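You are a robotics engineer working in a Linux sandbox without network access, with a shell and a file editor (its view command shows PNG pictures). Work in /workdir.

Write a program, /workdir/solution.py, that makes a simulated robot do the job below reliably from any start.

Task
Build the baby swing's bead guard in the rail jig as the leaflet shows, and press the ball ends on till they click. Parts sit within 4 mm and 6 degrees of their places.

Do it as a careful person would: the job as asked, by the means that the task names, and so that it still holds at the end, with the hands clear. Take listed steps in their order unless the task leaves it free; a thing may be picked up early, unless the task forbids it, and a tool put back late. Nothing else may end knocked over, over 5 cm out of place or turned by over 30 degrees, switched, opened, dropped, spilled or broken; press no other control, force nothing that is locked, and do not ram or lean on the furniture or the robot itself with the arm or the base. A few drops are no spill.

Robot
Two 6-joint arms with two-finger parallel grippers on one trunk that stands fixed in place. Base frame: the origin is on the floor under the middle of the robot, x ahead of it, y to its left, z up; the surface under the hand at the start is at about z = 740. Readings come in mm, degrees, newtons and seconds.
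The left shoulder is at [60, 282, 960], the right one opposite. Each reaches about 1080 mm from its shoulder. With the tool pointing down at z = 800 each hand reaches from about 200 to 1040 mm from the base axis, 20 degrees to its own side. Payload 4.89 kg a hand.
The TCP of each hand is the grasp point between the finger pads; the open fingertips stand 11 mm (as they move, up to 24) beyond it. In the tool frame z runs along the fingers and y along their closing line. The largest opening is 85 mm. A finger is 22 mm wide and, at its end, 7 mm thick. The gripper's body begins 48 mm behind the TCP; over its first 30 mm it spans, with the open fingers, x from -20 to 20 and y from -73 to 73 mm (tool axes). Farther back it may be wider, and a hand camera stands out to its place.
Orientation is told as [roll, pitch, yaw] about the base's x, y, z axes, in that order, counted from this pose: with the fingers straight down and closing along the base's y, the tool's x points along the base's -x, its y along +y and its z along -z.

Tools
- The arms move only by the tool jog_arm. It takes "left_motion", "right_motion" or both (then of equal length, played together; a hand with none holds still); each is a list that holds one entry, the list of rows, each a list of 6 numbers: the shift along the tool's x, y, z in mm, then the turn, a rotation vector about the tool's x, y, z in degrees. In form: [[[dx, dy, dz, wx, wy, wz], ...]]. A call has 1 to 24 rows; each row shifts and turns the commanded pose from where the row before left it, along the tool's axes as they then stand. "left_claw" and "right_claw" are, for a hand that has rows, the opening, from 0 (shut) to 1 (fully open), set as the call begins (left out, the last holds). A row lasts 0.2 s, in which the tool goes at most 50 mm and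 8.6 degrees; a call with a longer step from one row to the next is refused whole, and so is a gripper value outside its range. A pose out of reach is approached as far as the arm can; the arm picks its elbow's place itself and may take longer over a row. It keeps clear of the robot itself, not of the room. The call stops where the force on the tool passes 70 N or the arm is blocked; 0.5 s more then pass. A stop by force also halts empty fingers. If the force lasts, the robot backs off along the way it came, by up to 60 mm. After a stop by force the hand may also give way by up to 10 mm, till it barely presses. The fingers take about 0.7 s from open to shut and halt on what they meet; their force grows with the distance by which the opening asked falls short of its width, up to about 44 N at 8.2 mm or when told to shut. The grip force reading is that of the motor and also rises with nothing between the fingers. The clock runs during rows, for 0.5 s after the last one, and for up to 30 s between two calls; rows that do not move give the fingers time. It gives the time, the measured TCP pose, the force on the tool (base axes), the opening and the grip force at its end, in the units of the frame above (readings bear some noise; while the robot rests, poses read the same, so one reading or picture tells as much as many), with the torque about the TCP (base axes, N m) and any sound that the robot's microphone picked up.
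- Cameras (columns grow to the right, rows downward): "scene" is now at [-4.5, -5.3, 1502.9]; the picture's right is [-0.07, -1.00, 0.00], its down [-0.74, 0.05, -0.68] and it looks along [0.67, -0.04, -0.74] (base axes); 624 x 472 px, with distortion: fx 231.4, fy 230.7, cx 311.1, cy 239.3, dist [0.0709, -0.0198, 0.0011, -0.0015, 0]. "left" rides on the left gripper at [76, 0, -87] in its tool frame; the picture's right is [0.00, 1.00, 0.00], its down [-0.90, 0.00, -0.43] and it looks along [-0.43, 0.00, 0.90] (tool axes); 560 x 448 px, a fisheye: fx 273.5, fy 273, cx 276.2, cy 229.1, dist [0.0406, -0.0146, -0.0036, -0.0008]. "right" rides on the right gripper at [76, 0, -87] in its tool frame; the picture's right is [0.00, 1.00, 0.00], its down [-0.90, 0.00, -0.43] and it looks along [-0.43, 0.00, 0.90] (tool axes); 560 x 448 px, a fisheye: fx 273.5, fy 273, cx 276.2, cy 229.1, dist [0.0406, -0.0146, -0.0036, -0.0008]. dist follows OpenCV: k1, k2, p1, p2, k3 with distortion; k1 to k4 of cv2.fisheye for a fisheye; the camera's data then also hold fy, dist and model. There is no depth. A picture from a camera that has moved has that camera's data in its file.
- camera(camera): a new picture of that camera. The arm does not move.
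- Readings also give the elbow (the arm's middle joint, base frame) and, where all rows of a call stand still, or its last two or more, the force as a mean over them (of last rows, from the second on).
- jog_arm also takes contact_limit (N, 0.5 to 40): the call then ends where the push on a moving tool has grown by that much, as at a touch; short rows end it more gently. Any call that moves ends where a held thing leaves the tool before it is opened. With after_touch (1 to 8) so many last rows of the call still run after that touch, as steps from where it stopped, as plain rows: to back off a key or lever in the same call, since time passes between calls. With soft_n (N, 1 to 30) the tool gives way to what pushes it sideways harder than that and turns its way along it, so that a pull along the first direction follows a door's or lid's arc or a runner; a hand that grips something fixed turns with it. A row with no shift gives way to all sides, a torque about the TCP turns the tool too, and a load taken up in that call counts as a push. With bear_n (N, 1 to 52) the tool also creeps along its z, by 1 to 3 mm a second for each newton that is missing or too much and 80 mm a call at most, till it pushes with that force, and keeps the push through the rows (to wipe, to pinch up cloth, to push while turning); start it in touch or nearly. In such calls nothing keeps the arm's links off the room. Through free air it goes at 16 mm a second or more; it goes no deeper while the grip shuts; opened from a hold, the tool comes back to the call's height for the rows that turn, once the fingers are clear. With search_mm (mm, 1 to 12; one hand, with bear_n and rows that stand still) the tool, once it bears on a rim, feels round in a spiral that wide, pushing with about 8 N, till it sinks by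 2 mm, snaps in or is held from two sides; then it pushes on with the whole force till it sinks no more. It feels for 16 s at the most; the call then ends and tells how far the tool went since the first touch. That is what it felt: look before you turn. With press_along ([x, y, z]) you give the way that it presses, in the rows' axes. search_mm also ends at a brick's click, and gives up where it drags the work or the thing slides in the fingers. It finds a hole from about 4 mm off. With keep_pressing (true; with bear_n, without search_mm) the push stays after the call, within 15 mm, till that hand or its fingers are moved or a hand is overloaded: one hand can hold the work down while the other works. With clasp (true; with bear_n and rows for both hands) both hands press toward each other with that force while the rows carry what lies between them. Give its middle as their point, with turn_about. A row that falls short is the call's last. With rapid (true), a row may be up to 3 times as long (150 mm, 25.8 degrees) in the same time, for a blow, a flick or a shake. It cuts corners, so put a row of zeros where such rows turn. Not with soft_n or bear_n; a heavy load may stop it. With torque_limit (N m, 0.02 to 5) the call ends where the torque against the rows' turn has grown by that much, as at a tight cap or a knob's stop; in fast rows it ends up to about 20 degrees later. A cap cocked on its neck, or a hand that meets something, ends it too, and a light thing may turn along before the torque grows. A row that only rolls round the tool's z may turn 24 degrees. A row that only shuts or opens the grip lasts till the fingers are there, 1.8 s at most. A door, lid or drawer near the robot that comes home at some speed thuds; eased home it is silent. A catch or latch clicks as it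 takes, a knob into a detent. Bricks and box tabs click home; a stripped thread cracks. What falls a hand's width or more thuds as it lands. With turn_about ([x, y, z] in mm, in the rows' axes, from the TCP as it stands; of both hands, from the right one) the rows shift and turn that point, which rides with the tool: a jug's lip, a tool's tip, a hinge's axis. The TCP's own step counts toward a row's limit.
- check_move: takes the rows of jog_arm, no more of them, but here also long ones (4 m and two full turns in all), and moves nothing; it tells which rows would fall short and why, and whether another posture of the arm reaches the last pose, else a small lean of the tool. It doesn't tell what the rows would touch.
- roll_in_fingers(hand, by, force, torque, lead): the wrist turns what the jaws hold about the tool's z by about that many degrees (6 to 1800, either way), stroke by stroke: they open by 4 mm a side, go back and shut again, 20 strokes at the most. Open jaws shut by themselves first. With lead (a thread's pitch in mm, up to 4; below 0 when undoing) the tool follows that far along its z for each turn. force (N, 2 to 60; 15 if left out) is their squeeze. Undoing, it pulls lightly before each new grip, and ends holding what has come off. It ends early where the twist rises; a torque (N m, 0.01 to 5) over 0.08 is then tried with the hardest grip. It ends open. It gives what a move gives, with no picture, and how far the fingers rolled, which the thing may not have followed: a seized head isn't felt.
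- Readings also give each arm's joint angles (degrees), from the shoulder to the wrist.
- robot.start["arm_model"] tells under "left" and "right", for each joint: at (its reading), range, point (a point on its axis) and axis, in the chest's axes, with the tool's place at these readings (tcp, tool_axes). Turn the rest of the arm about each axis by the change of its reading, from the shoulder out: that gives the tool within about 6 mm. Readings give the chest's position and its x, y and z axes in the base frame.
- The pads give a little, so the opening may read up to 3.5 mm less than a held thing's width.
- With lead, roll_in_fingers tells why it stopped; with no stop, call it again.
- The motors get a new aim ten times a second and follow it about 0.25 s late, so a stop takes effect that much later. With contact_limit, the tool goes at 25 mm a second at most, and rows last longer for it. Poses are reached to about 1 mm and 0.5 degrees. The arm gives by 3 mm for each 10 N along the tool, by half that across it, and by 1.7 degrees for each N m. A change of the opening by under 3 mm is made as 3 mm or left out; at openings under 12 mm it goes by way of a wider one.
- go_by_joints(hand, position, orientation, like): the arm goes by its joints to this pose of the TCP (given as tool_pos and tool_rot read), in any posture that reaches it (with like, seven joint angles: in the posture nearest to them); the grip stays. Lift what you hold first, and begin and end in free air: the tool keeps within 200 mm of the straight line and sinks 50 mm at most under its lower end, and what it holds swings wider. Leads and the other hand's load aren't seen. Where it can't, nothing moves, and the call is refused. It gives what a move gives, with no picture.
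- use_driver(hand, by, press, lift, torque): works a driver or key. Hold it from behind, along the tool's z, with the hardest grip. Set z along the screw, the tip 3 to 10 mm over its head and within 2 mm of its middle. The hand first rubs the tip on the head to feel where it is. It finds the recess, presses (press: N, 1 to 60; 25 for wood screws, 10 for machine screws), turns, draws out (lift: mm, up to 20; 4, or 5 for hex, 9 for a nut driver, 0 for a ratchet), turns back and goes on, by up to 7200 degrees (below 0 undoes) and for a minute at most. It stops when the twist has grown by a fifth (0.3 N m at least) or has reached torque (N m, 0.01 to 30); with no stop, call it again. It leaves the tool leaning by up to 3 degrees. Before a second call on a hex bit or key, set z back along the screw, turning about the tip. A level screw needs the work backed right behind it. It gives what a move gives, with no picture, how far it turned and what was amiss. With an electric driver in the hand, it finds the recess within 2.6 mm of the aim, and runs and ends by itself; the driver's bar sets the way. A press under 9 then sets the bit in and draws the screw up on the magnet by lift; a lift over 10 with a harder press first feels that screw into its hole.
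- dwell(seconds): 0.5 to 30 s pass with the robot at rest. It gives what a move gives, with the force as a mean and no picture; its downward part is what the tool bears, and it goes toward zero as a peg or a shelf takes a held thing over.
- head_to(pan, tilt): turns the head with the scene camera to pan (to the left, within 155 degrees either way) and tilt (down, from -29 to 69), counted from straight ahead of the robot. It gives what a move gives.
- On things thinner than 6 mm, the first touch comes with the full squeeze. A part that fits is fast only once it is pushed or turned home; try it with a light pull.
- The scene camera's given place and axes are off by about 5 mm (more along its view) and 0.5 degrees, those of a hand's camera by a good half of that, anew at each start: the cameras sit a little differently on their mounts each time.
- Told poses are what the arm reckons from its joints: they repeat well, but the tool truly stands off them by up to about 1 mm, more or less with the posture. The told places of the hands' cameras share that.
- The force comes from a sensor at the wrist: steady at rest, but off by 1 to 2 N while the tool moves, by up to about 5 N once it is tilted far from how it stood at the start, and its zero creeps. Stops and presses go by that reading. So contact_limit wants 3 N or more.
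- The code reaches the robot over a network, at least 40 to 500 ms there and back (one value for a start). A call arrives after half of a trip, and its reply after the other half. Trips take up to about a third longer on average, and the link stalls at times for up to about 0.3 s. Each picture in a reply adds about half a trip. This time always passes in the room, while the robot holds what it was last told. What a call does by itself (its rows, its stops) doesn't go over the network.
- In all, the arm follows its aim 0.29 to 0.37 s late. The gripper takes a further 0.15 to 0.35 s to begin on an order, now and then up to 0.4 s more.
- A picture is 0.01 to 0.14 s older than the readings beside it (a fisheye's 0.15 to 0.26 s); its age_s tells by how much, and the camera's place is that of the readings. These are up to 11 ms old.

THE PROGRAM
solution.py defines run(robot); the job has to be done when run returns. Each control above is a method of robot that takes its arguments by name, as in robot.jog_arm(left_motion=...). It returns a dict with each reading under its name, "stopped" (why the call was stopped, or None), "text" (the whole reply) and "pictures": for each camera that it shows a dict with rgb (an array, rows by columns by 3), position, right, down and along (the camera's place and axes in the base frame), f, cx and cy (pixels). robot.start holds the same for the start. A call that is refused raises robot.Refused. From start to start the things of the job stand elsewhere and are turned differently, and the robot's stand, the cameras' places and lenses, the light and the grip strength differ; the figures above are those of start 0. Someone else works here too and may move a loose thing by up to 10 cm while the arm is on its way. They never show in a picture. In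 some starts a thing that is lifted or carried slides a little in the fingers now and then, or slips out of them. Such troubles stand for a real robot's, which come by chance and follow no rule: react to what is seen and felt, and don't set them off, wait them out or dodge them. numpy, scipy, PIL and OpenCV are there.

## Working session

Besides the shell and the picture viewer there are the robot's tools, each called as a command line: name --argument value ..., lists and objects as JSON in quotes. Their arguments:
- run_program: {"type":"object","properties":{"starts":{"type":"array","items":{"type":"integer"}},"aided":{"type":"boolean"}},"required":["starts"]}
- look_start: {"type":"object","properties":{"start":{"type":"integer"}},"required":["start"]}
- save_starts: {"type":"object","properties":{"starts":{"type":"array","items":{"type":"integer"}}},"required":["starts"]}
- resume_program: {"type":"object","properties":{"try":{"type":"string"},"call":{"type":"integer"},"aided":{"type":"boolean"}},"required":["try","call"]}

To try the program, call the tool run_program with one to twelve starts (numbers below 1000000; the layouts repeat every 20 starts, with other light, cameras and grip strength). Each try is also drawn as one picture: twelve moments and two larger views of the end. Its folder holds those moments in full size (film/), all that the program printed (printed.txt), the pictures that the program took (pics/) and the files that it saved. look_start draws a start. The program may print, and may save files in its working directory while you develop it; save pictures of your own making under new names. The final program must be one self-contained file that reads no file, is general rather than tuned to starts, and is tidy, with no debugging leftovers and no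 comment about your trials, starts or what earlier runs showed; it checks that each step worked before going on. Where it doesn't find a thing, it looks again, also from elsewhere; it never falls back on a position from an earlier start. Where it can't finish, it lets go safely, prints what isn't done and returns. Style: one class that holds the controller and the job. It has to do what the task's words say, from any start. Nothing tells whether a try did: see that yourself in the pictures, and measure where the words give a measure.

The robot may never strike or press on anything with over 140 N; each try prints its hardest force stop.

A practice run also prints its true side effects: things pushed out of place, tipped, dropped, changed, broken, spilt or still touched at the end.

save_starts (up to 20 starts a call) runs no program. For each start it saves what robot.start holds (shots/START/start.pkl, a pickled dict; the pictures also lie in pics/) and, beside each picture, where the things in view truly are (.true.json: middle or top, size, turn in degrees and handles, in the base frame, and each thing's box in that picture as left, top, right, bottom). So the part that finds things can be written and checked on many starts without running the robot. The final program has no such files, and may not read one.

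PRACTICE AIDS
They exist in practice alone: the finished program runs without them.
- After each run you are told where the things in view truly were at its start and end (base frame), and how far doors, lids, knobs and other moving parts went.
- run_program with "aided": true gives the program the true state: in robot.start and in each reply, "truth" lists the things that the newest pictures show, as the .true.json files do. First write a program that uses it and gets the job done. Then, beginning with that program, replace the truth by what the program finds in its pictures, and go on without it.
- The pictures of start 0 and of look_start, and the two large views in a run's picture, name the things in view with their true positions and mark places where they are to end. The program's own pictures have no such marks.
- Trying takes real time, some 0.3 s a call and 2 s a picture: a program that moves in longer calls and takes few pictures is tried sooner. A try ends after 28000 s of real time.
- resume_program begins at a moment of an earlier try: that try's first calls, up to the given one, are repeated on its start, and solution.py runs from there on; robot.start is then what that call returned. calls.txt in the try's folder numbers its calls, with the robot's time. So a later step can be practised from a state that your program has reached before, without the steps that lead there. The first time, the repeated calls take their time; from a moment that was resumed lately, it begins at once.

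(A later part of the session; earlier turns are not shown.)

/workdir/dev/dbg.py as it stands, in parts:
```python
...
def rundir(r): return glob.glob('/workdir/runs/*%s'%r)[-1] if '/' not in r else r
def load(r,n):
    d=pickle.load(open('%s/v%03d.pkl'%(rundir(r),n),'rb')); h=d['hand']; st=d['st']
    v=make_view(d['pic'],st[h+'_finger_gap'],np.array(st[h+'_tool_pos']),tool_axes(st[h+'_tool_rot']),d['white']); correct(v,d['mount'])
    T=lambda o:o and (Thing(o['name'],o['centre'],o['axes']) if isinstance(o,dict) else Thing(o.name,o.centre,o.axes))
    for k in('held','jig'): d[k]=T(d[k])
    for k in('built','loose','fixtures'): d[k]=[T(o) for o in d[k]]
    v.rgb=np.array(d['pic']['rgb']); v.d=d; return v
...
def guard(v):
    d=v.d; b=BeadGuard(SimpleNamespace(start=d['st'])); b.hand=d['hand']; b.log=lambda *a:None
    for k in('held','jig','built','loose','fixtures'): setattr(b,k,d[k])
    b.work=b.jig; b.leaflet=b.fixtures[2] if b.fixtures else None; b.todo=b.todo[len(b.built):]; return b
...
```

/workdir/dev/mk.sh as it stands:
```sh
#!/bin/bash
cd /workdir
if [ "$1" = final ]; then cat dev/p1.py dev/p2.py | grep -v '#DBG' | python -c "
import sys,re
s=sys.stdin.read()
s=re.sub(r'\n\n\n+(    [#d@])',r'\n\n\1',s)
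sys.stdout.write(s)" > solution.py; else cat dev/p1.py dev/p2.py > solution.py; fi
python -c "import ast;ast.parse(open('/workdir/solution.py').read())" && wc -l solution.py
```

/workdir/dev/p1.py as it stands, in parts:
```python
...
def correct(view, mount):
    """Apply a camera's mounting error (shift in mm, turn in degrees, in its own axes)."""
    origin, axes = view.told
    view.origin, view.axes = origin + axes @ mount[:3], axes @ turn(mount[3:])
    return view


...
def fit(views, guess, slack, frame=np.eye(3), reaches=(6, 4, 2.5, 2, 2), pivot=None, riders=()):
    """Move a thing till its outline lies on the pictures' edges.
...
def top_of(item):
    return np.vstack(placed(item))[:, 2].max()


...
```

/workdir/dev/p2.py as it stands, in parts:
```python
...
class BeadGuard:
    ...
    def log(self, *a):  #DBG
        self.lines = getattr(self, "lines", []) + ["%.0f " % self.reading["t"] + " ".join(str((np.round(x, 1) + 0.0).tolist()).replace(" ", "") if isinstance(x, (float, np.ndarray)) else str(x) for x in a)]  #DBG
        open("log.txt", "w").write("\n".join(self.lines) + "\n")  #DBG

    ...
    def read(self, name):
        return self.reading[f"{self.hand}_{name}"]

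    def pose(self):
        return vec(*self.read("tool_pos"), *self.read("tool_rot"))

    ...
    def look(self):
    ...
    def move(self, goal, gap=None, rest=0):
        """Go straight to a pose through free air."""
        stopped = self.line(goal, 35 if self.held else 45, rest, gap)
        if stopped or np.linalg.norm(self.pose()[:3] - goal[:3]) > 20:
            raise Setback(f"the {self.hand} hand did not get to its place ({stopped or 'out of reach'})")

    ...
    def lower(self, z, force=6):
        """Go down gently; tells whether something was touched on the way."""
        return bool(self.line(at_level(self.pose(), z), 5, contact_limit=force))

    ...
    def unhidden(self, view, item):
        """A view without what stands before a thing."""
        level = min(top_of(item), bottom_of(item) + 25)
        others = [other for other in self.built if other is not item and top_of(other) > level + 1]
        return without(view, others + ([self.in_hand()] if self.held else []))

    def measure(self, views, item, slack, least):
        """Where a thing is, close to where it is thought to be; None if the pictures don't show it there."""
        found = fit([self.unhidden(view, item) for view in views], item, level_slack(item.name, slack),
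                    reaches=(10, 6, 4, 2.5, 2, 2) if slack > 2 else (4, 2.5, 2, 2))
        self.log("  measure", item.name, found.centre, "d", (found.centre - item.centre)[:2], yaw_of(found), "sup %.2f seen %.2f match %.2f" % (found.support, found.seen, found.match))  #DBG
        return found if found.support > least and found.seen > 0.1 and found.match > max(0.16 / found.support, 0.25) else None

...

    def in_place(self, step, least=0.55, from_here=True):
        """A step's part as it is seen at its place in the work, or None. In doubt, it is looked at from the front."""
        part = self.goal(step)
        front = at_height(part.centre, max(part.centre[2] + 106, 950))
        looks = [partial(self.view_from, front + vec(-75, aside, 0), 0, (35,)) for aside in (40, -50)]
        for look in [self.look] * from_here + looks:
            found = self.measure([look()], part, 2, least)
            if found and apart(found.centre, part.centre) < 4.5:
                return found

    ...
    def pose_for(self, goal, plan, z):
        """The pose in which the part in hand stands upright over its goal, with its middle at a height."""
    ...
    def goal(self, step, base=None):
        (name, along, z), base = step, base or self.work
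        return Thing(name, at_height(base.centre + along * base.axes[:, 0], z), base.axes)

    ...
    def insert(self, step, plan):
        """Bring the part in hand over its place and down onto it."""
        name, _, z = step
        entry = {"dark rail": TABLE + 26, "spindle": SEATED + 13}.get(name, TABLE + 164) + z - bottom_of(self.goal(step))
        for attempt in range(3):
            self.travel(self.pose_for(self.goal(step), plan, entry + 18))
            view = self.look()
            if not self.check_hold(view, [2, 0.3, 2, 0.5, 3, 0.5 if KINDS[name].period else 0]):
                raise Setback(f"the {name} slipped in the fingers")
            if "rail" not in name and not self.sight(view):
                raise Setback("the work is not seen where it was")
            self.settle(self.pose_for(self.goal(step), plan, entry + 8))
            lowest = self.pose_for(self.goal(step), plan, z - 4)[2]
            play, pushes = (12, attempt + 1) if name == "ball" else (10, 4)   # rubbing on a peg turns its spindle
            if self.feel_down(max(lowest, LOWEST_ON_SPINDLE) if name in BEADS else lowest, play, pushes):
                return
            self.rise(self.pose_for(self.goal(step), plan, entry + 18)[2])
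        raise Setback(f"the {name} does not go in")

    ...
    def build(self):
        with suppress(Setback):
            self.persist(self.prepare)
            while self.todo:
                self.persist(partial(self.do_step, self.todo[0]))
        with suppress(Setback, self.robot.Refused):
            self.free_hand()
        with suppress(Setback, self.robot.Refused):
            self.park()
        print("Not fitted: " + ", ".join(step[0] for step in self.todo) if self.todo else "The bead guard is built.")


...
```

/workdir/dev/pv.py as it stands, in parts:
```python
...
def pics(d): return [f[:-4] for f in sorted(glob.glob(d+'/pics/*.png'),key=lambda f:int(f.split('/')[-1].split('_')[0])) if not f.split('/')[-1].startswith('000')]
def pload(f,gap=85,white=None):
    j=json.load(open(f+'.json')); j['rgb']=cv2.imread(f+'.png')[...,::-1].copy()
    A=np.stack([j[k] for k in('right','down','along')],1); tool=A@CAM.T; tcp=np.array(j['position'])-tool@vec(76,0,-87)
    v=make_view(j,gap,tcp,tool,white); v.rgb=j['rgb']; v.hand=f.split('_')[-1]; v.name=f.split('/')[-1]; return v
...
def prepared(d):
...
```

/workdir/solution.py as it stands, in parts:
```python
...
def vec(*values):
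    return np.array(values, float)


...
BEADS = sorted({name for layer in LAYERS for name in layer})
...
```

View /workdir/v.png

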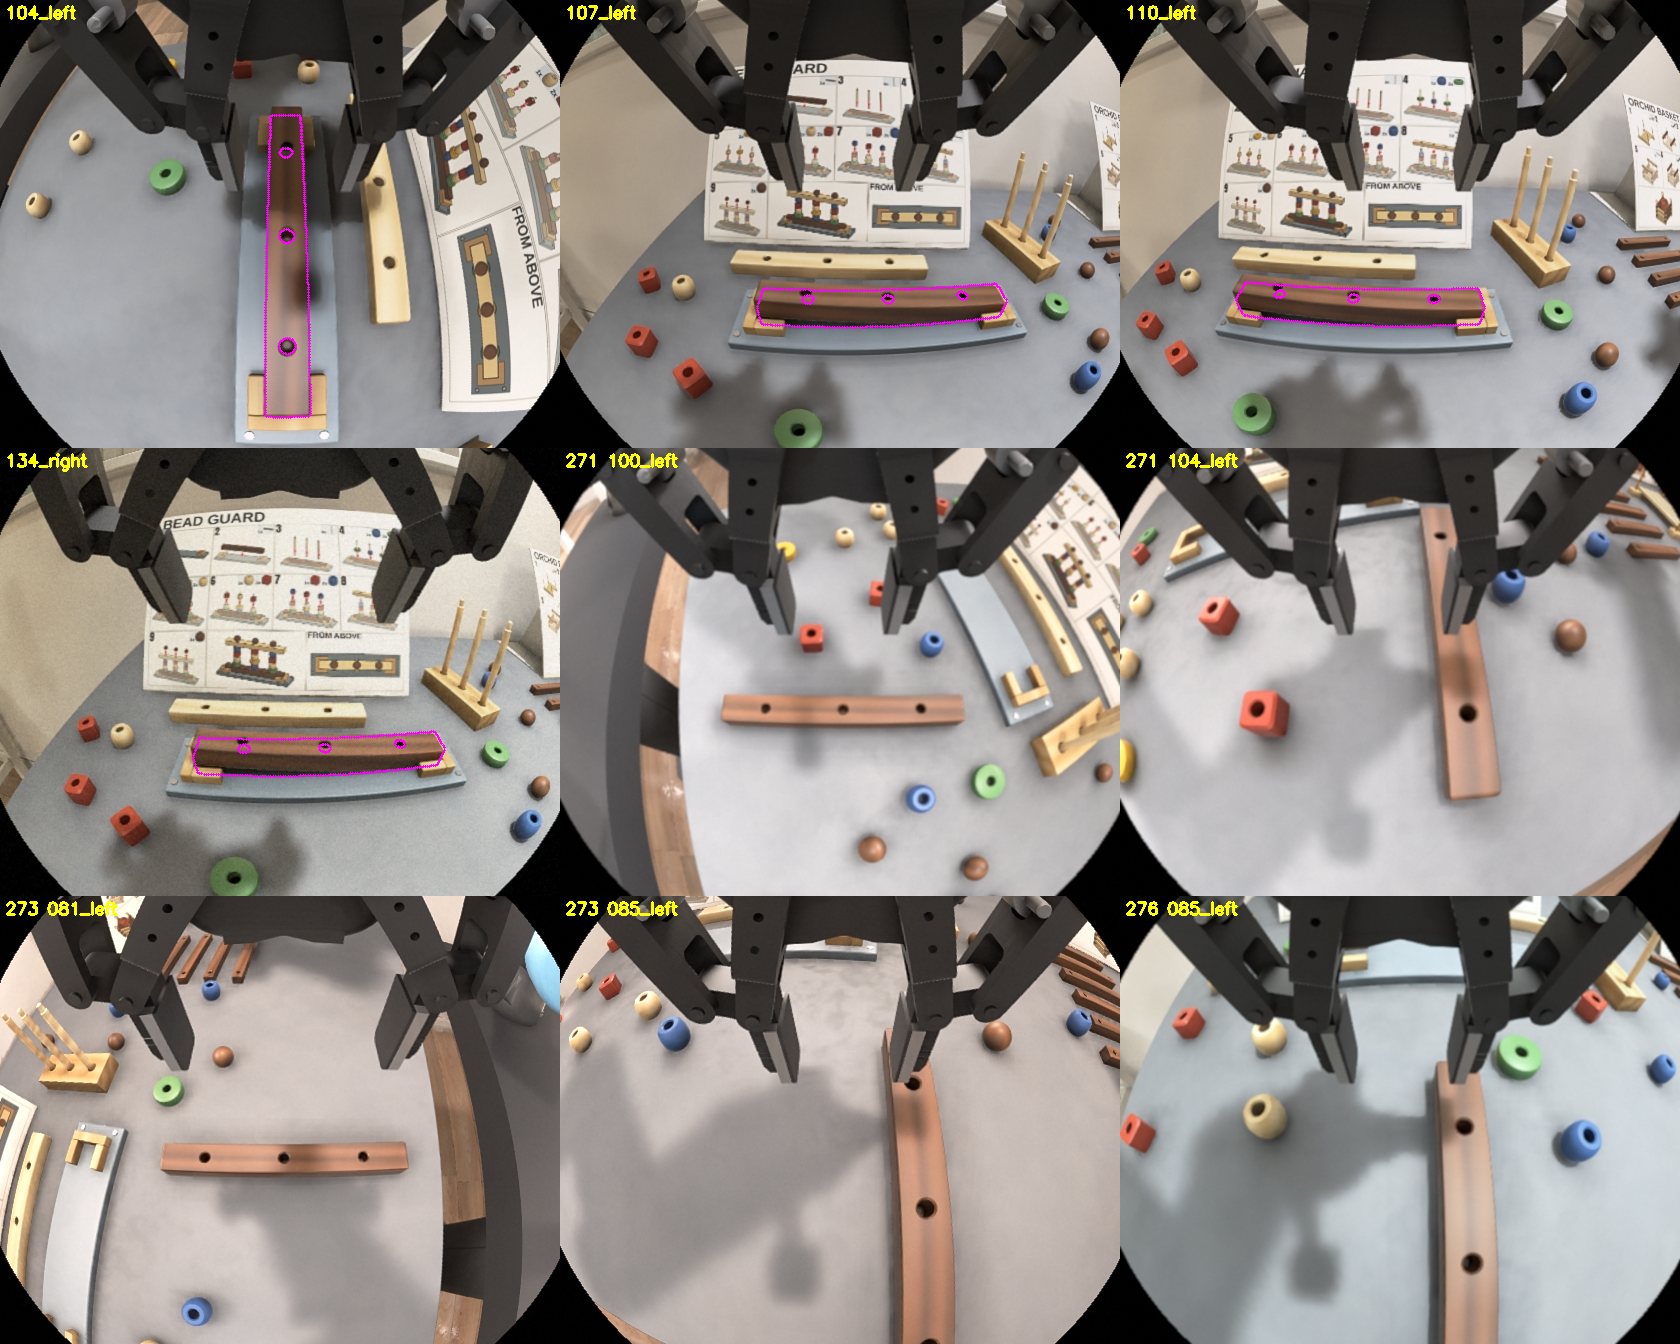

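```bash
cd /workdir/dev; python - <<'EOF'
import re,glob,numpy as np
rows={'dark rail':[], 'pale rail':[], 'spindle':[]}
for f in sorted(glob.glob('../runs/0[23]*/log.txt')):
    if f.split('/')[2][:3] not in('020','022','032'): continue
    cur=None; seq=[]
    for l in open(f):
        m=re.search(r"STEP \('([a-z ]+)'",l)
        if m:
            if cur in rows and seq: rows[cur].append(seq)
            cur=m.group(1); seq=[]
        m=re.search(r'lowered (\d) \[(.*)\] lowest (\S+)',l)
        if m: seq.append(round(float(m.group(2).split(',')[2])-float(m.group(3)),1))
for k,v in rows.items():
    print(k,'last:',sorted(s[-1] for s in v)[::1 if k!='spindle' else 4]); print('  multi',[s for s in v if len(s)>1])
EOF
cat > t23.py <<'EOF'
from pv import *
d=rundir('034_start299'); b,views=prepared(d)
white={v.hand:v.white for v in views}
ims=[]
for f in pics(d):
    n=f.split('/')[-1]
    if n[:3] in ('097','104','107','110','134','137','150') or 150<int(n[:3])<185:
        v=pload(f,44,white[n[4:]]); correct(v,b.mount[v.hand]); part=b.goal(b.todo[0])
        g=fit([v],part,[3,2,4,0,3,1],part.axes,reaches=(8,5,3,2,2)); print(n,(g.centre-part.centre).round(1),'tilt %.1f'%np.degrees(np.arcsin(g.axes[2,0])),round(g.support,2),round(g.seen,2),round(g.match,2))
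EOF
python t23.py; sed -n 84,100p ../runs/034_start299/calls.txt | tr '\n' ';'
```

```text
dark rail last: [2.1, 2.4, 2.5, 2.6, 2.8, 2.8, 2.9, 3.0, 3.0, 3.0, 3.0, 3.1, 3.1, 3.2, 3.2, 3.2, 3.2, 3.3, 3.3, 3.3, 3.4, 3.5, 3.5, 3.6, 3.6, 3.6, 3.6, 3.6, 3.7, 4.0, 9.5, 10.0]
  multi [[11.6, 11.6, 3.6], [11.3, 11.3, 3.2], [10.7, 10.7, 3.6], [10.3, 10.3, 2.1], [10.8, 10.7, 3.6], [10.9, 10.9, 3.0], [11.3, 11.3, 3.3], [16.5, 16.4, 2.5], [11.3, 11.3, 3.5], [10.3, 10.3, 3.0], [11.7, 11.7, 3.6], [10.1, 10.0]]
pale rail last: [2.2, 2.3, 2.5, 2.7, 2.7, 2.8, 2.9, 2.9, 3.0, 3.0, 3.0, 3.0, 3.1, 3.1, 3.2, 3.2, 3.3, 3.3, 3.3, 3.4, 3.4, 3.4, 3.4, 3.5, 3.6, 3.6, 3.6, 3.6, 3.7, 3.8, 3.9, 4.0]
  multi []
spindle last: [2.6, 2.8, 2.8, 3.0, 3.1, 3.3, 3.4, 3.4, 3.4, 3.5, 3.5, 3.6, 3.6, 3.7, 3.8, 3.9, 4.1, 4.3, 4.3, 4.4, 4.6, 4.7, 5.0, 5.5]
  multi [[22.7, 4.2], [21.5, 3.6], [21.5, 2.9], [22.3, 4.3], [23.7, 5.5], [21.9, 3.7], [32.6, 10.3, 3.2]]
097_left [-1.3 -1.9 11.5] tilt -0.2 0.4 0.81 0.85
104_left [0.4 1.3 6. ] tilt 2.7 0.82 1.0 0.83
107_left [1.5 0.9 5.5] tilt 3.1 0.78 1.0 0.93
110_left [0.6 0.7 6.5] tilt 3.0 0.82 1.0 0.89
134_right [1.2 0.1 5.6] tilt 3.1 0.8 1.0 0.93
137_right [ 0.  -1.6  8.3] tilt 2.7 0.92 1.0 0.94
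150_right [0.8 0.5 4.7] tilt 2.7 0.8 1.0 0.87
164_right [ 0.6 -1.5  0.2] tilt 0.5 0.86 1.0 0.83
167_right [ 0.5 -2.4 -0.2] tilt -1.2 0.67 0.78 0.75
172_right [ 0.1  0.5 -2.2] tilt 1.2 0.62 0.58 0.78
179_right [ 0.8 -1.3 -1.3] tilt 0.0 0.84 1.0 0.87
84 154.2 s jog_arm;85 154.5 s camera;86 156.6 s jog_arm;87 156.8 s camera;88 159.2 s jog_arm;89 161.1 s jog_arm;90 161.3 s camera;91 163.8 s jog_arm;92 164.1 s camera;93 166.8 s jog_arm;94 167.0 s camera;95 169.7 s jog_arm;96 170.0 s camera;97 172.5 s jog_arm;98 175.4 s jog_arm;99 175.7 s camera;100 178.2 s jog_arm;
```

```bash
cd /workdir/dev; cat > t24.py <<'EOF'
from dbg import *
import re
out={}
for f in sorted(glob.glob('../runs/0[23]*/log.txt')):
    r=f.split('/')[2]
    if r[:3] not in('020','022','032'): continue
    cur=None; low=None; last=None; done=True
    for l in open(f):
        m=re.search(r"STEP \('([a-z ]+)'",l)
        if m: cur=m.group(1); low=None; done=False
        m=re.search(r'lowered (\d) \[(.*)\] lowest (\S+)',l)
        if m: low=round(float(m.group(2).split(',')[2])-float(m.group(3)),1)
        if ' view ' in l: last=int(l.split()[-1])
        if cur and 'rail' in cur and low and 'measure '+cur in l and not done:
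            v=load(r,last); b=guard(v); part=b.goal(b.todo[0])
            g=fit([b.unhidden(v,part)],part,[3,2,4,0,3,1],part.axes,(8,5,3,2,2))
            out.setdefault(cur,[]).append((round(float(top_of(g)-top_of(part)),1),round(g.support,2),low,l.split('sup')[1][1:5]))
    
for k,v in out.items(): print(k,sorted(v))
EOF
python t24.py
```

```text
dark rail [(-1.4, 0.77, 3.6, '0.73'), (-1.2, 0.85, 3.5, '0.76'), (-0.9, 0.76, 3.3, '0.77'), (-0.9, 0.82, 3.1, '0.78'), (-0.8, 0.83, 2.6, '0.77'), (-0.8, 0.87, 3.6, '0.79'), (-0.7, 0.87, 3.5, '0.81'), (-0.5, 0.83, 3.4, '0.76'), (-0.4, 0.81, 3.2, '0.81'), (-0.4, 0.82, 4.0, '0.76'), (-0.3, 0.82, 3.0, '0.77'), (-0.3, 0.82, 3.0, '0.81'), (-0.3, 0.88, 3.2, '0.80'), (-0.3, 0.9, 3.3, '0.83'), (-0.2, 0.82, 3.2, '0.76'), (-0.1, 0.8, 3.3, '0.79'), (-0.0, 0.9, 3.6, '0.86'), (0.1, 0.81, 9.5, '0.76'), (0.2, 0.83, 2.4, '0.78'), (0.2, 0.88, 3.0, '0.81'), (0.3, 0.82, 3.7, '0.83'), (0.3, 0.85, 3.0, '0.83'), (0.7, 0.87, 3.1, '0.83'), (0.8, 0.86, 2.1, '0.78'), (1.0, 0.77, 2.5, '0.72'), (1.1, 0.9, 3.6, '0.85'), (1.5, 0.82, 2.8, '0.76'), (2.1, 0.87, 3.6, '0.83'), (2.2, 0.86, 2.8, '0.78'), (2.4, 0.84, 2.9, '0.77'), (2.8, 0.82, 3.2, '0.73'), (11.4, 0.79, 10.0, '0.60')]
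pale rail [(-0.8, 0.91, 2.7, '0.87'), (-0.8, 0.93, 2.3, '0.86'), (-0.6, 0.88, 4.0, '0.81'), (-0.4, 0.9, 2.9, '0.87'), (-0.3, 0.86, 3.6, '0.86'), (-0.2, 0.99, 2.5, '0.98'), (-0.1, 0.86, 3.7, '0.86'), (-0.1, 0.89, 3.5, '0.88'), (0.0, 0.96, 2.8, '0.96'), (0.2, 0.97, 3.4, '0.96'), (0.4, 0.96, 3.1, '0.96'), (0.5, 0.9, 3.2, '0.91'), (0.5, 0.93, 2.9, '0.93'), (0.7, 0.94, 2.7, '0.95'), (0.8, 0.86, 3.3, '0.83'), (0.8, 0.94, 3.0, '0.92'), (0.8, 0.94, 3.6, '0.90'), (0.8, 0.94, 3.6, '0.94'), (0.9, 0.93, 3.0, '0.91'), (0.9, 0.95, 3.0, '0.91'), (1.2, 0.94, 3.4, '0.94'), (1.3, 0.94, 3.6, '0.94'), (1.4, 0.89, 3.2, '0.87'), (1.7, 0.93, 3.8, '0.90'), (1.9, 0.89, 2.2, '0.93'), (2.1, 0.87, 3.4, '0.87'), (2.2, 0.91, 3.3, '0.86'), (2.2, 0.93, 3.0, '0.89'), (2.2, 0.93, 3.1, '0.89'), (2.3, 0.92, 3.4, '0.89'), (2.4, 0.89, 3.3, '0.87'), (2.4, 0.91, 3.9, '0.88')]
```

```bash
cd /workdir; cp solution.py dev/sol_034_final.py; python - <<'EOF'
s=open('dev/p2.py').read()
s=s.replace('''    def in_place(self, step, least=0.55, from_here=True):''','''    def lies_askew(self, view, part):
        """Whether an end of a rail rests on something; then it counts as loose, to be taken again."""
        found = fit([self.unhidden(view, part)], part, [3, 2, 4, 0, 3, 1], part.axes, (8, 5, 3, 2, 2))
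        self.log("  askew", float(top_of(found) - top_of(part)), "sup %.2f match %.2f" % (found.support, found.match))  #DBG
        if found.support > 0.65 and found.match > 0.5 and top_of(found) > top_of(part) + 7:
            self.loose.append(found)
        return found in self.loose

    def in_place(self, step, least=0.55, from_here=True):''')
s=s.replace('''            found = self.measure([look()], part, 2, least)
            if found and apart''','''            view = look()
            if "rail" in part.name and self.lies_askew(view, part):
                return None
            found = self.measure([view], part, 2, least)
            if found and apart''')
s=s.replace('''            play, pushes = (12, attempt + 1) if name == "ball" else (10, 4)   # rubbing on a peg turns its spindle
''','''            play = 12 if name == "ball" else 10 if name in BEADS else 7
            pushes = attempt + 1 if name == "ball" else 4   # rubbing on a peg turns its spindle
''')
open('dev/p2.py','w').write(s)
EOF
dev/mk.sh; python - <<'EOF'
s=open('/workdir/solution.py').read()
s=s.replace('''            lowest = self.pose_for(self.goal(step), plan, z - 4)[2]
''','''            lowest = self.pose_for(self.goal(step), plan, z - 4)[2]
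            if name == "dark rail" and not self.failed:
                self.move(self.pose() + vec(0, 4, 0, 0, 0, 0)); self.lower(lowest); return
''').replace("while self.todo:","while len(self.built) < 2:")
open('/workdir/solution.py','w').write(s)
EOF
```

```text
1285 solution.py
```

run_program --starts '[299,266]'

```text
start 299: the program ran to its end; ended at 270 s after 152 calls; force stops 0; side effects: none; picture: runs/035_start299/film.png
truly, at the start (base frame, mm): dark bottom rail middle [399.0, -97.0, 753.0], turned -173.0 degrees; green disc bead middle [592.0, -296.0, 748.0], turned -8.0 degrees; blue barrel bead middle [413.0, -357.0, 753.0], turned 42.0 degrees; green disc bead middle [478.0, 8.0, 748.0], turned 154.0 degrees; plain barrel bead middle [301.0, -25.0, 753.0], turned -96.0 degrees; yellow disc bead middle [418.0, 212.0, 748.0], turned -174.0 degrees; plain barrel bead middle [335.0, 66.0, 753.0], turned -147.0 degrees; red cube bead middle [541.0, 189.0, 753.0], turned -177.0 degrees; plain barrel bead middle [631.0, 174.0, 753.0], turned 143.0 degrees; red cube bead middle [513.0, 111.0, 753.0], turned 54.0 degrees; blue barrel bead middle [484.0, -276.0, 753.0], turned -118.0 degrees; red cube bead middle [638.0, 237.0, 753.0], turned 124.0 degrees; blue barrel bead middle [756.0, -400.0, 753.0], turned 169.0 degrees; pale top rail middle [689.0, -6.0, 750.0], turned -92.0 degrees; guard spindle middle [673.0, -315.0, 821.0], turned -76.0 degrees; guard spindle middle [716.0, -304.0, 821.0], turned -76.0 degrees
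truly, at the end (base frame, mm): dark bottom rail middle [599.0, -70.0, 765.0], turned 90.0 degrees; green disc bead middle [592.0, -296.0, 748.0], turned -8.0 degrees; blue barrel bead middle [413.0, -357.0, 753.0], turned 42.0 degrees; green disc bead middle [478.0, 8.0, 748.0], turned 154.0 degrees; plain barrel bead middle [301.0, -25.0, 753.0], turned -96.0 degrees; yellow disc bead middle [418.0, 212.0, 748.0], turned -174.0 degrees; plain barrel bead middle [335.0, 66.0, 753.0], turned -147.0 degrees; red cube bead middle [541.0, 189.0, 753.0], turned -177.0 degrees; plain barrel bead middle [631.0, 174.0, 753.0], turned 143.0 degrees; red cube bead middle [513.0, 111.0, 753.0], turned 54.0 degrees; blue barrel bead middle [484.0, -276.0, 753.0], turned -118.0 degrees; red cube bead middle [638.0, 237.0, 753.0], turned 124.0 degrees; blue barrel bead middle [756.0, -400.0, 753.0], turned 169.0 degrees; pale top rail middle [689.0, -6.0, 750.0], turned -92.0 degrees; guard spindle middle [673.0, -315.0, 821.0], turned -76.0 degrees; guard spindle middle [716.0, -304.0, 821.0], turned -76.0 degrees
Setback: the dark rail is not seen in its place.
Not fitted: spindle, spindle, green disc, blue barrel, green disc, plain barrel, yellow disc, plain barrel, red cube, plain barrel, red cube, blue barrel, red cube, blue barrel, pale rail, ball, ball, ball

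start 266: the program ran to its end; ended at 254 s after 168 calls; force stops 0; side effects: none; picture: runs/035_start266/film.png
truly, at the start (base frame, mm): dark bottom rail middle [669.0, 58.0, 753.0], turned -91.0 degrees; green disc bead middle [665.0, -270.0, 748.0], turned 153.0 degrees; blue barrel bead middle [1014.0, -267.0, 753.0], turned 63.0 degrees; green disc bead middle [819.0, 357.0, 748.0], turned -43.0 degrees; plain barrel bead middle [600.0, 161.0, 753.0], turned 109.0 degrees; yellow disc bead middle [506.0, 346.0, 748.0], turned -23.0 degrees; plain barrel bead middle [903.0, 404.0, 753.0], turned 30.0 degrees; red cube bead middle [965.0, 372.0, 753.0], turned -169.0 degrees; plain barrel bead middle [805.0, 185.0, 753.0], turned 14.0 degrees; red cube bead middle [598.0, 330.0, 753.0], turned -64.0 degrees; blue barrel bead middle [591.0, -120.0, 753.0], turned -148.0 degrees; red cube bead middle [615.0, 231.0, 753.0], turned 51.0 degrees; blue barrel bead middle [617.0, -43.0, 753.0], turned 168.0 degrees; pale top rail middle [865.0, 87.0, 750.0], turned -88.0 degrees; guard spindle middle [733.0, -172.0, 821.0], turned -87.0 degrees; guard spindle middle [778.0, -169.0, 821.0], turned -87.0 degrees
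truly, at the end (base frame, mm): dark bottom rail middle [750.0, 80.0, 765.0], turned 90.0 degrees; green disc bead middle [665.0, -270.0, 748.0], turned 153.0 degrees; blue barrel bead middle [1014.0, -267.0, 753.0], turned 63.0 degrees; green disc bead middle [819.0, 357.0, 748.0], turned -43.0 degrees; plain barrel bead middle [600.0, 161.0, 753.0], turned 109.0 degrees; yellow disc bead middle [506.0, 346.0, 748.0], turned -23.0 degrees; plain barrel bead middle [903.0, 404.0, 753.0], turned 30.0 degrees; red cube bead middle [965.0, 372.0, 753.0], turned -169.0 degrees; plain barrel bead middle [576.0, 69.0, 753.0], turned 12.0 degrees; red cube bead middle [598.0, 330.0, 753.0], turned -64.0 degrees; blue barrel bead middle [591.0, -120.0, 753.0], turned -148.0 degrees; red cube bead middle [615.0, 231.0, 753.0], turned 51.0 degrees; blue barrel bead middle [617.0, -43.0, 753.0], turned 168.0 degrees; pale top rail middle [865.0, 87.0, 750.0], turned -88.0 degrees; guard spindle middle [749.0, 160.0, 830.0], turned -72.0 degrees; guard spindle middle [778.0, -169.0, 821.0], turned -87.0 degrees
Setback: the dark rail is not seen in its place.
Not fitted: spindle, spindle, green disc, blue barrel, green disc, plain barrel, yellow disc, plain barrel, red cube, plain barrel, red cube, blue barrel, red cube, blue barrel, pale rail, ball, ball, ball
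```

```bash
cd /workdir; dev/mk.sh final; for s in 299 266; do grep "STEP\|askew\|lowered\|searched\|SETB\|hold\|measure\|sight\|heard" runs/035_start$s/log.txt | sed -n '/dark rail/,$p' | cut -c1-150 | head -24; echo; done
```

```text
1251 solution.py
101 STEP ('dark rail', 0) left cost 2 yaw 7/-90 lean 0 shift 0 gap 44 [399.8,-96.6,753.0]
116   sight [600.3,-69.9,759.0] 90.0 sup 0.98 seen 1.00
128   measure dark rail [399.4,-96.4,753.0] d [-0.4,0.1] 6.6 sup 0.87 seen 1.00 match 0.91
135   hold [-0.3,-0.3,17.3] d [0.1,-0.3,0.0] [0.0,0.0,0.1] sup 0.82 seen 0.54 gap 30.0
141   hold [0.1,0.3,17.5] d [0.4,0.6,0.2] [0.0,0.0,0.0] sup 0.77 seen 0.54 gap 30.0
147   heard None stopped in row 6 (left hand): the force on the tool changed by as much as was asked; the c [600.4,-65.8,789.2,-0.5,0.3,-89.4] [0.1, 0
151   askew 13.7 sup 0.75 match 0.92
151 SETBACK the dark rail is not seen in its place
190   askew 12.9 sup 0.82 match 0.93
190 STEP ('dark rail', 0) left cost 4 yaw -89/-90 lean 0 shift 0 gap 44 [601.3,-66.7,770.9]
201   sight [600.3,-69.7,759.0] 90.0 sup 0.65 seen 1.00
210   measure dark rail [600.4,-66.5,770.9] d [-0.8,0.1] 90.4 sup 0.81 seen 1.00 match 0.94
216   hold [-0.4,0.3,10.5] d [-0.6,0.3,0.0] [0.0,0.0,0.3] sup 0.76 seen 0.51 gap 30.0
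220   hold [0.4,-0.1,10.1] d [0.7,-0.4,-0.4] [-0.2,-0.1,0.1] sup 0.71 seen 0.50 gap 30.0
224   heard None stopped in row 5 (left hand): the force on the tool changed by as much as was asked; the c [600.2,-69.8,776.3,-0.3,-3.4,-89.5] [0.3, 
224   lowered 0 [600.2,-69.8,776.3,-0.3,-3.4,-89.5] lowest 771.1
228   askew 0.0 sup 0.88 match 0.92
228   measure dark rail [599.4,-70.3,765.0] d [-0.8,-0.7] 90.0 sup 0.87 seen 1.00 match 0.92
228 STEP ('spindle', 80) right cost 0 yaw 0/0 lean 0 shift 0 gap 24 [760.0,-292.3,821.5]
244   measure spindle [760.0,-292.3,821.5] d [0.0,0.0] 0.0 sup 0.68 seen 1.00 match 0.90
257   hold [-0.7,-0.2,46.5] d [-0.4,-0.2,-0.7] [0.1,0.3,0.0] sup 0.88 seen 0.54 gap 10.0
257   sight [599.4,-70.2,759.0] 90.0 sup 0.77 seen 0.95
261   heard None stopped in row 7 (right hand): the force on the tool changed by as much as was asked; the  [599.1,10.2,877.8,0.2,-0.1,0.1] [0.0, 0.3,
261   lowered 0 [599.1,10.2,877.8,0.2,-0.1,0.1] lowest 873.0

115 STEP ('dark rail', 0) left cost 4 yaw 89/90 lean 0 shift 0 gap 44 [668.7,58.3,753.0]
120   sight [749.9,80.1,759.0] 90.1 sup 0.91 seen 1.00
127   measure dark rail [668.7,58.0,753.0] d [0.0,-0.3] 89.1 sup 0.93 seen 1.00 match 0.95
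132   hold [0.3,0.1,17.1] d [0.1,0.1,0.0] [0.0,0.0,0.1] sup 0.81 seen 0.51 gap 30.0
136   hold [0.6,0.1,17.8] d [0.3,0.0,0.7] [0.0,0.0,-0.1] sup 0.75 seen 0.51 gap 30.0
143   heard None stopped in row 6 (left hand): the force on the tool changed by as much as was asked; the c [750.0,84.7,788.9,0.0,0.3,90.2] [0.2, -0.3
146   askew 13.3 sup 0.96 match 0.95
146 SETBACK the dark rail is not seen in its place
181   askew 12.4 sup 0.87 match 0.95
181 STEP ('dark rail', 0) left cost 4 yaw -90/90 lean 0 shift 0 gap 44 [750.8,83.8,770.8]
191   sight [749.6,79.8,759.0] 90.1 sup 0.68 seen 1.00
198   measure dark rail [749.8,84.2,770.8] d [-0.9,0.4] 90.2 sup 0.90 seen 0.96 match 0.94
204   hold [0.4,0.1,10.5] d [0.2,0.1,0.0] [0.0,0.0,0.0] sup 0.73 seen 0.47 gap 30.0
212   hold [0.4,0.1,8.9] d [-0.1,0.0,-1.6] [-0.1,-0.2,-0.1] sup 0.72 seen 0.46 gap 30.0
216   heard None stopped in row 6 (left hand): the force on the tool changed by as much as was asked; the c [749.4,80.1,775.8,0.0,-2.9,90.0] [0.3, 0.4
216   lowered 0 [749.4,80.1,775.8,0.0,-2.9,90.0] lowest 769.9
219   askew -1.0 sup 0.87 match 0.95
219   measure dark rail [749.6,80.3,765.0] d [0.0,0.5] 90.3 sup 0.89 seen 1.00 match 0.95
219 STEP ('spindle', 80) left cost 6 yaw -15/0 lean 12 shift 0 gap 24 [732.9,-172.0,821.5]
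230   measure spindle [732.6,-171.3,821.5] d [-0.3,0.8] 0.0 sup 0.70 seen 0.95 match 0.95
242   hold [8.2,-0.1,48.7] d [0.2,-0.1,-0.2] [-0.1,-0.3,0.0] sup 0.90 seen 0.76 gap 10.1
242   sight [749.1,80.9,759.0] 90.3 sup 0.77 seen 0.96
246   heard None stopped in row 7 (left hand): the force on the tool changed by as much as was asked; the c [747.3,160.7,880.0,-0.4,-11.5,-0.1] [-0.5,
246   lowered 0 [747.3,160.7,880.0,-0.4,-11.5,-0.1] lowest 875.9
```

```bash
cd /workdir; grep -c "DBG\|self.log" solution.py; diff dev/sol_034_final.py solution.py
```

```text
0
912a913,919
>     def lies_askew(self, view, part):
>         """Whether an end of a rail rests on something; then it counts as loose, to be taken again."""
>         found = fit([self.unhidden(view, part)], part, [3, 2, 4, 0, 3, 1], part.axes, (8, 5, 3, 2, 2))
>         if found.support > 0.65 and found.match > 0.5 and top_of(found) > top_of(part) + 7:
>             self.loose.append(found)
>         return found in self.loose
> 
919c926,929
<             found = self.measure([look()], part, 2, least)
---
>             view = look()
>             if "rail" in part.name and self.lies_askew(view, part):
>                 return None
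>             found = self.measure([view], part, 2, least)
1038c1048,1049
<             play, pushes = (12, attempt + 1) if name == "ball" else (10, 4)   # rubbing on a peg turns its spindle
---
>             play = 12 if name == "ball" else 10 if name in BEADS else 7
>             pushes = attempt + 1 if name == "ball" else 4   # rubbing on a peg turns its spindle
```

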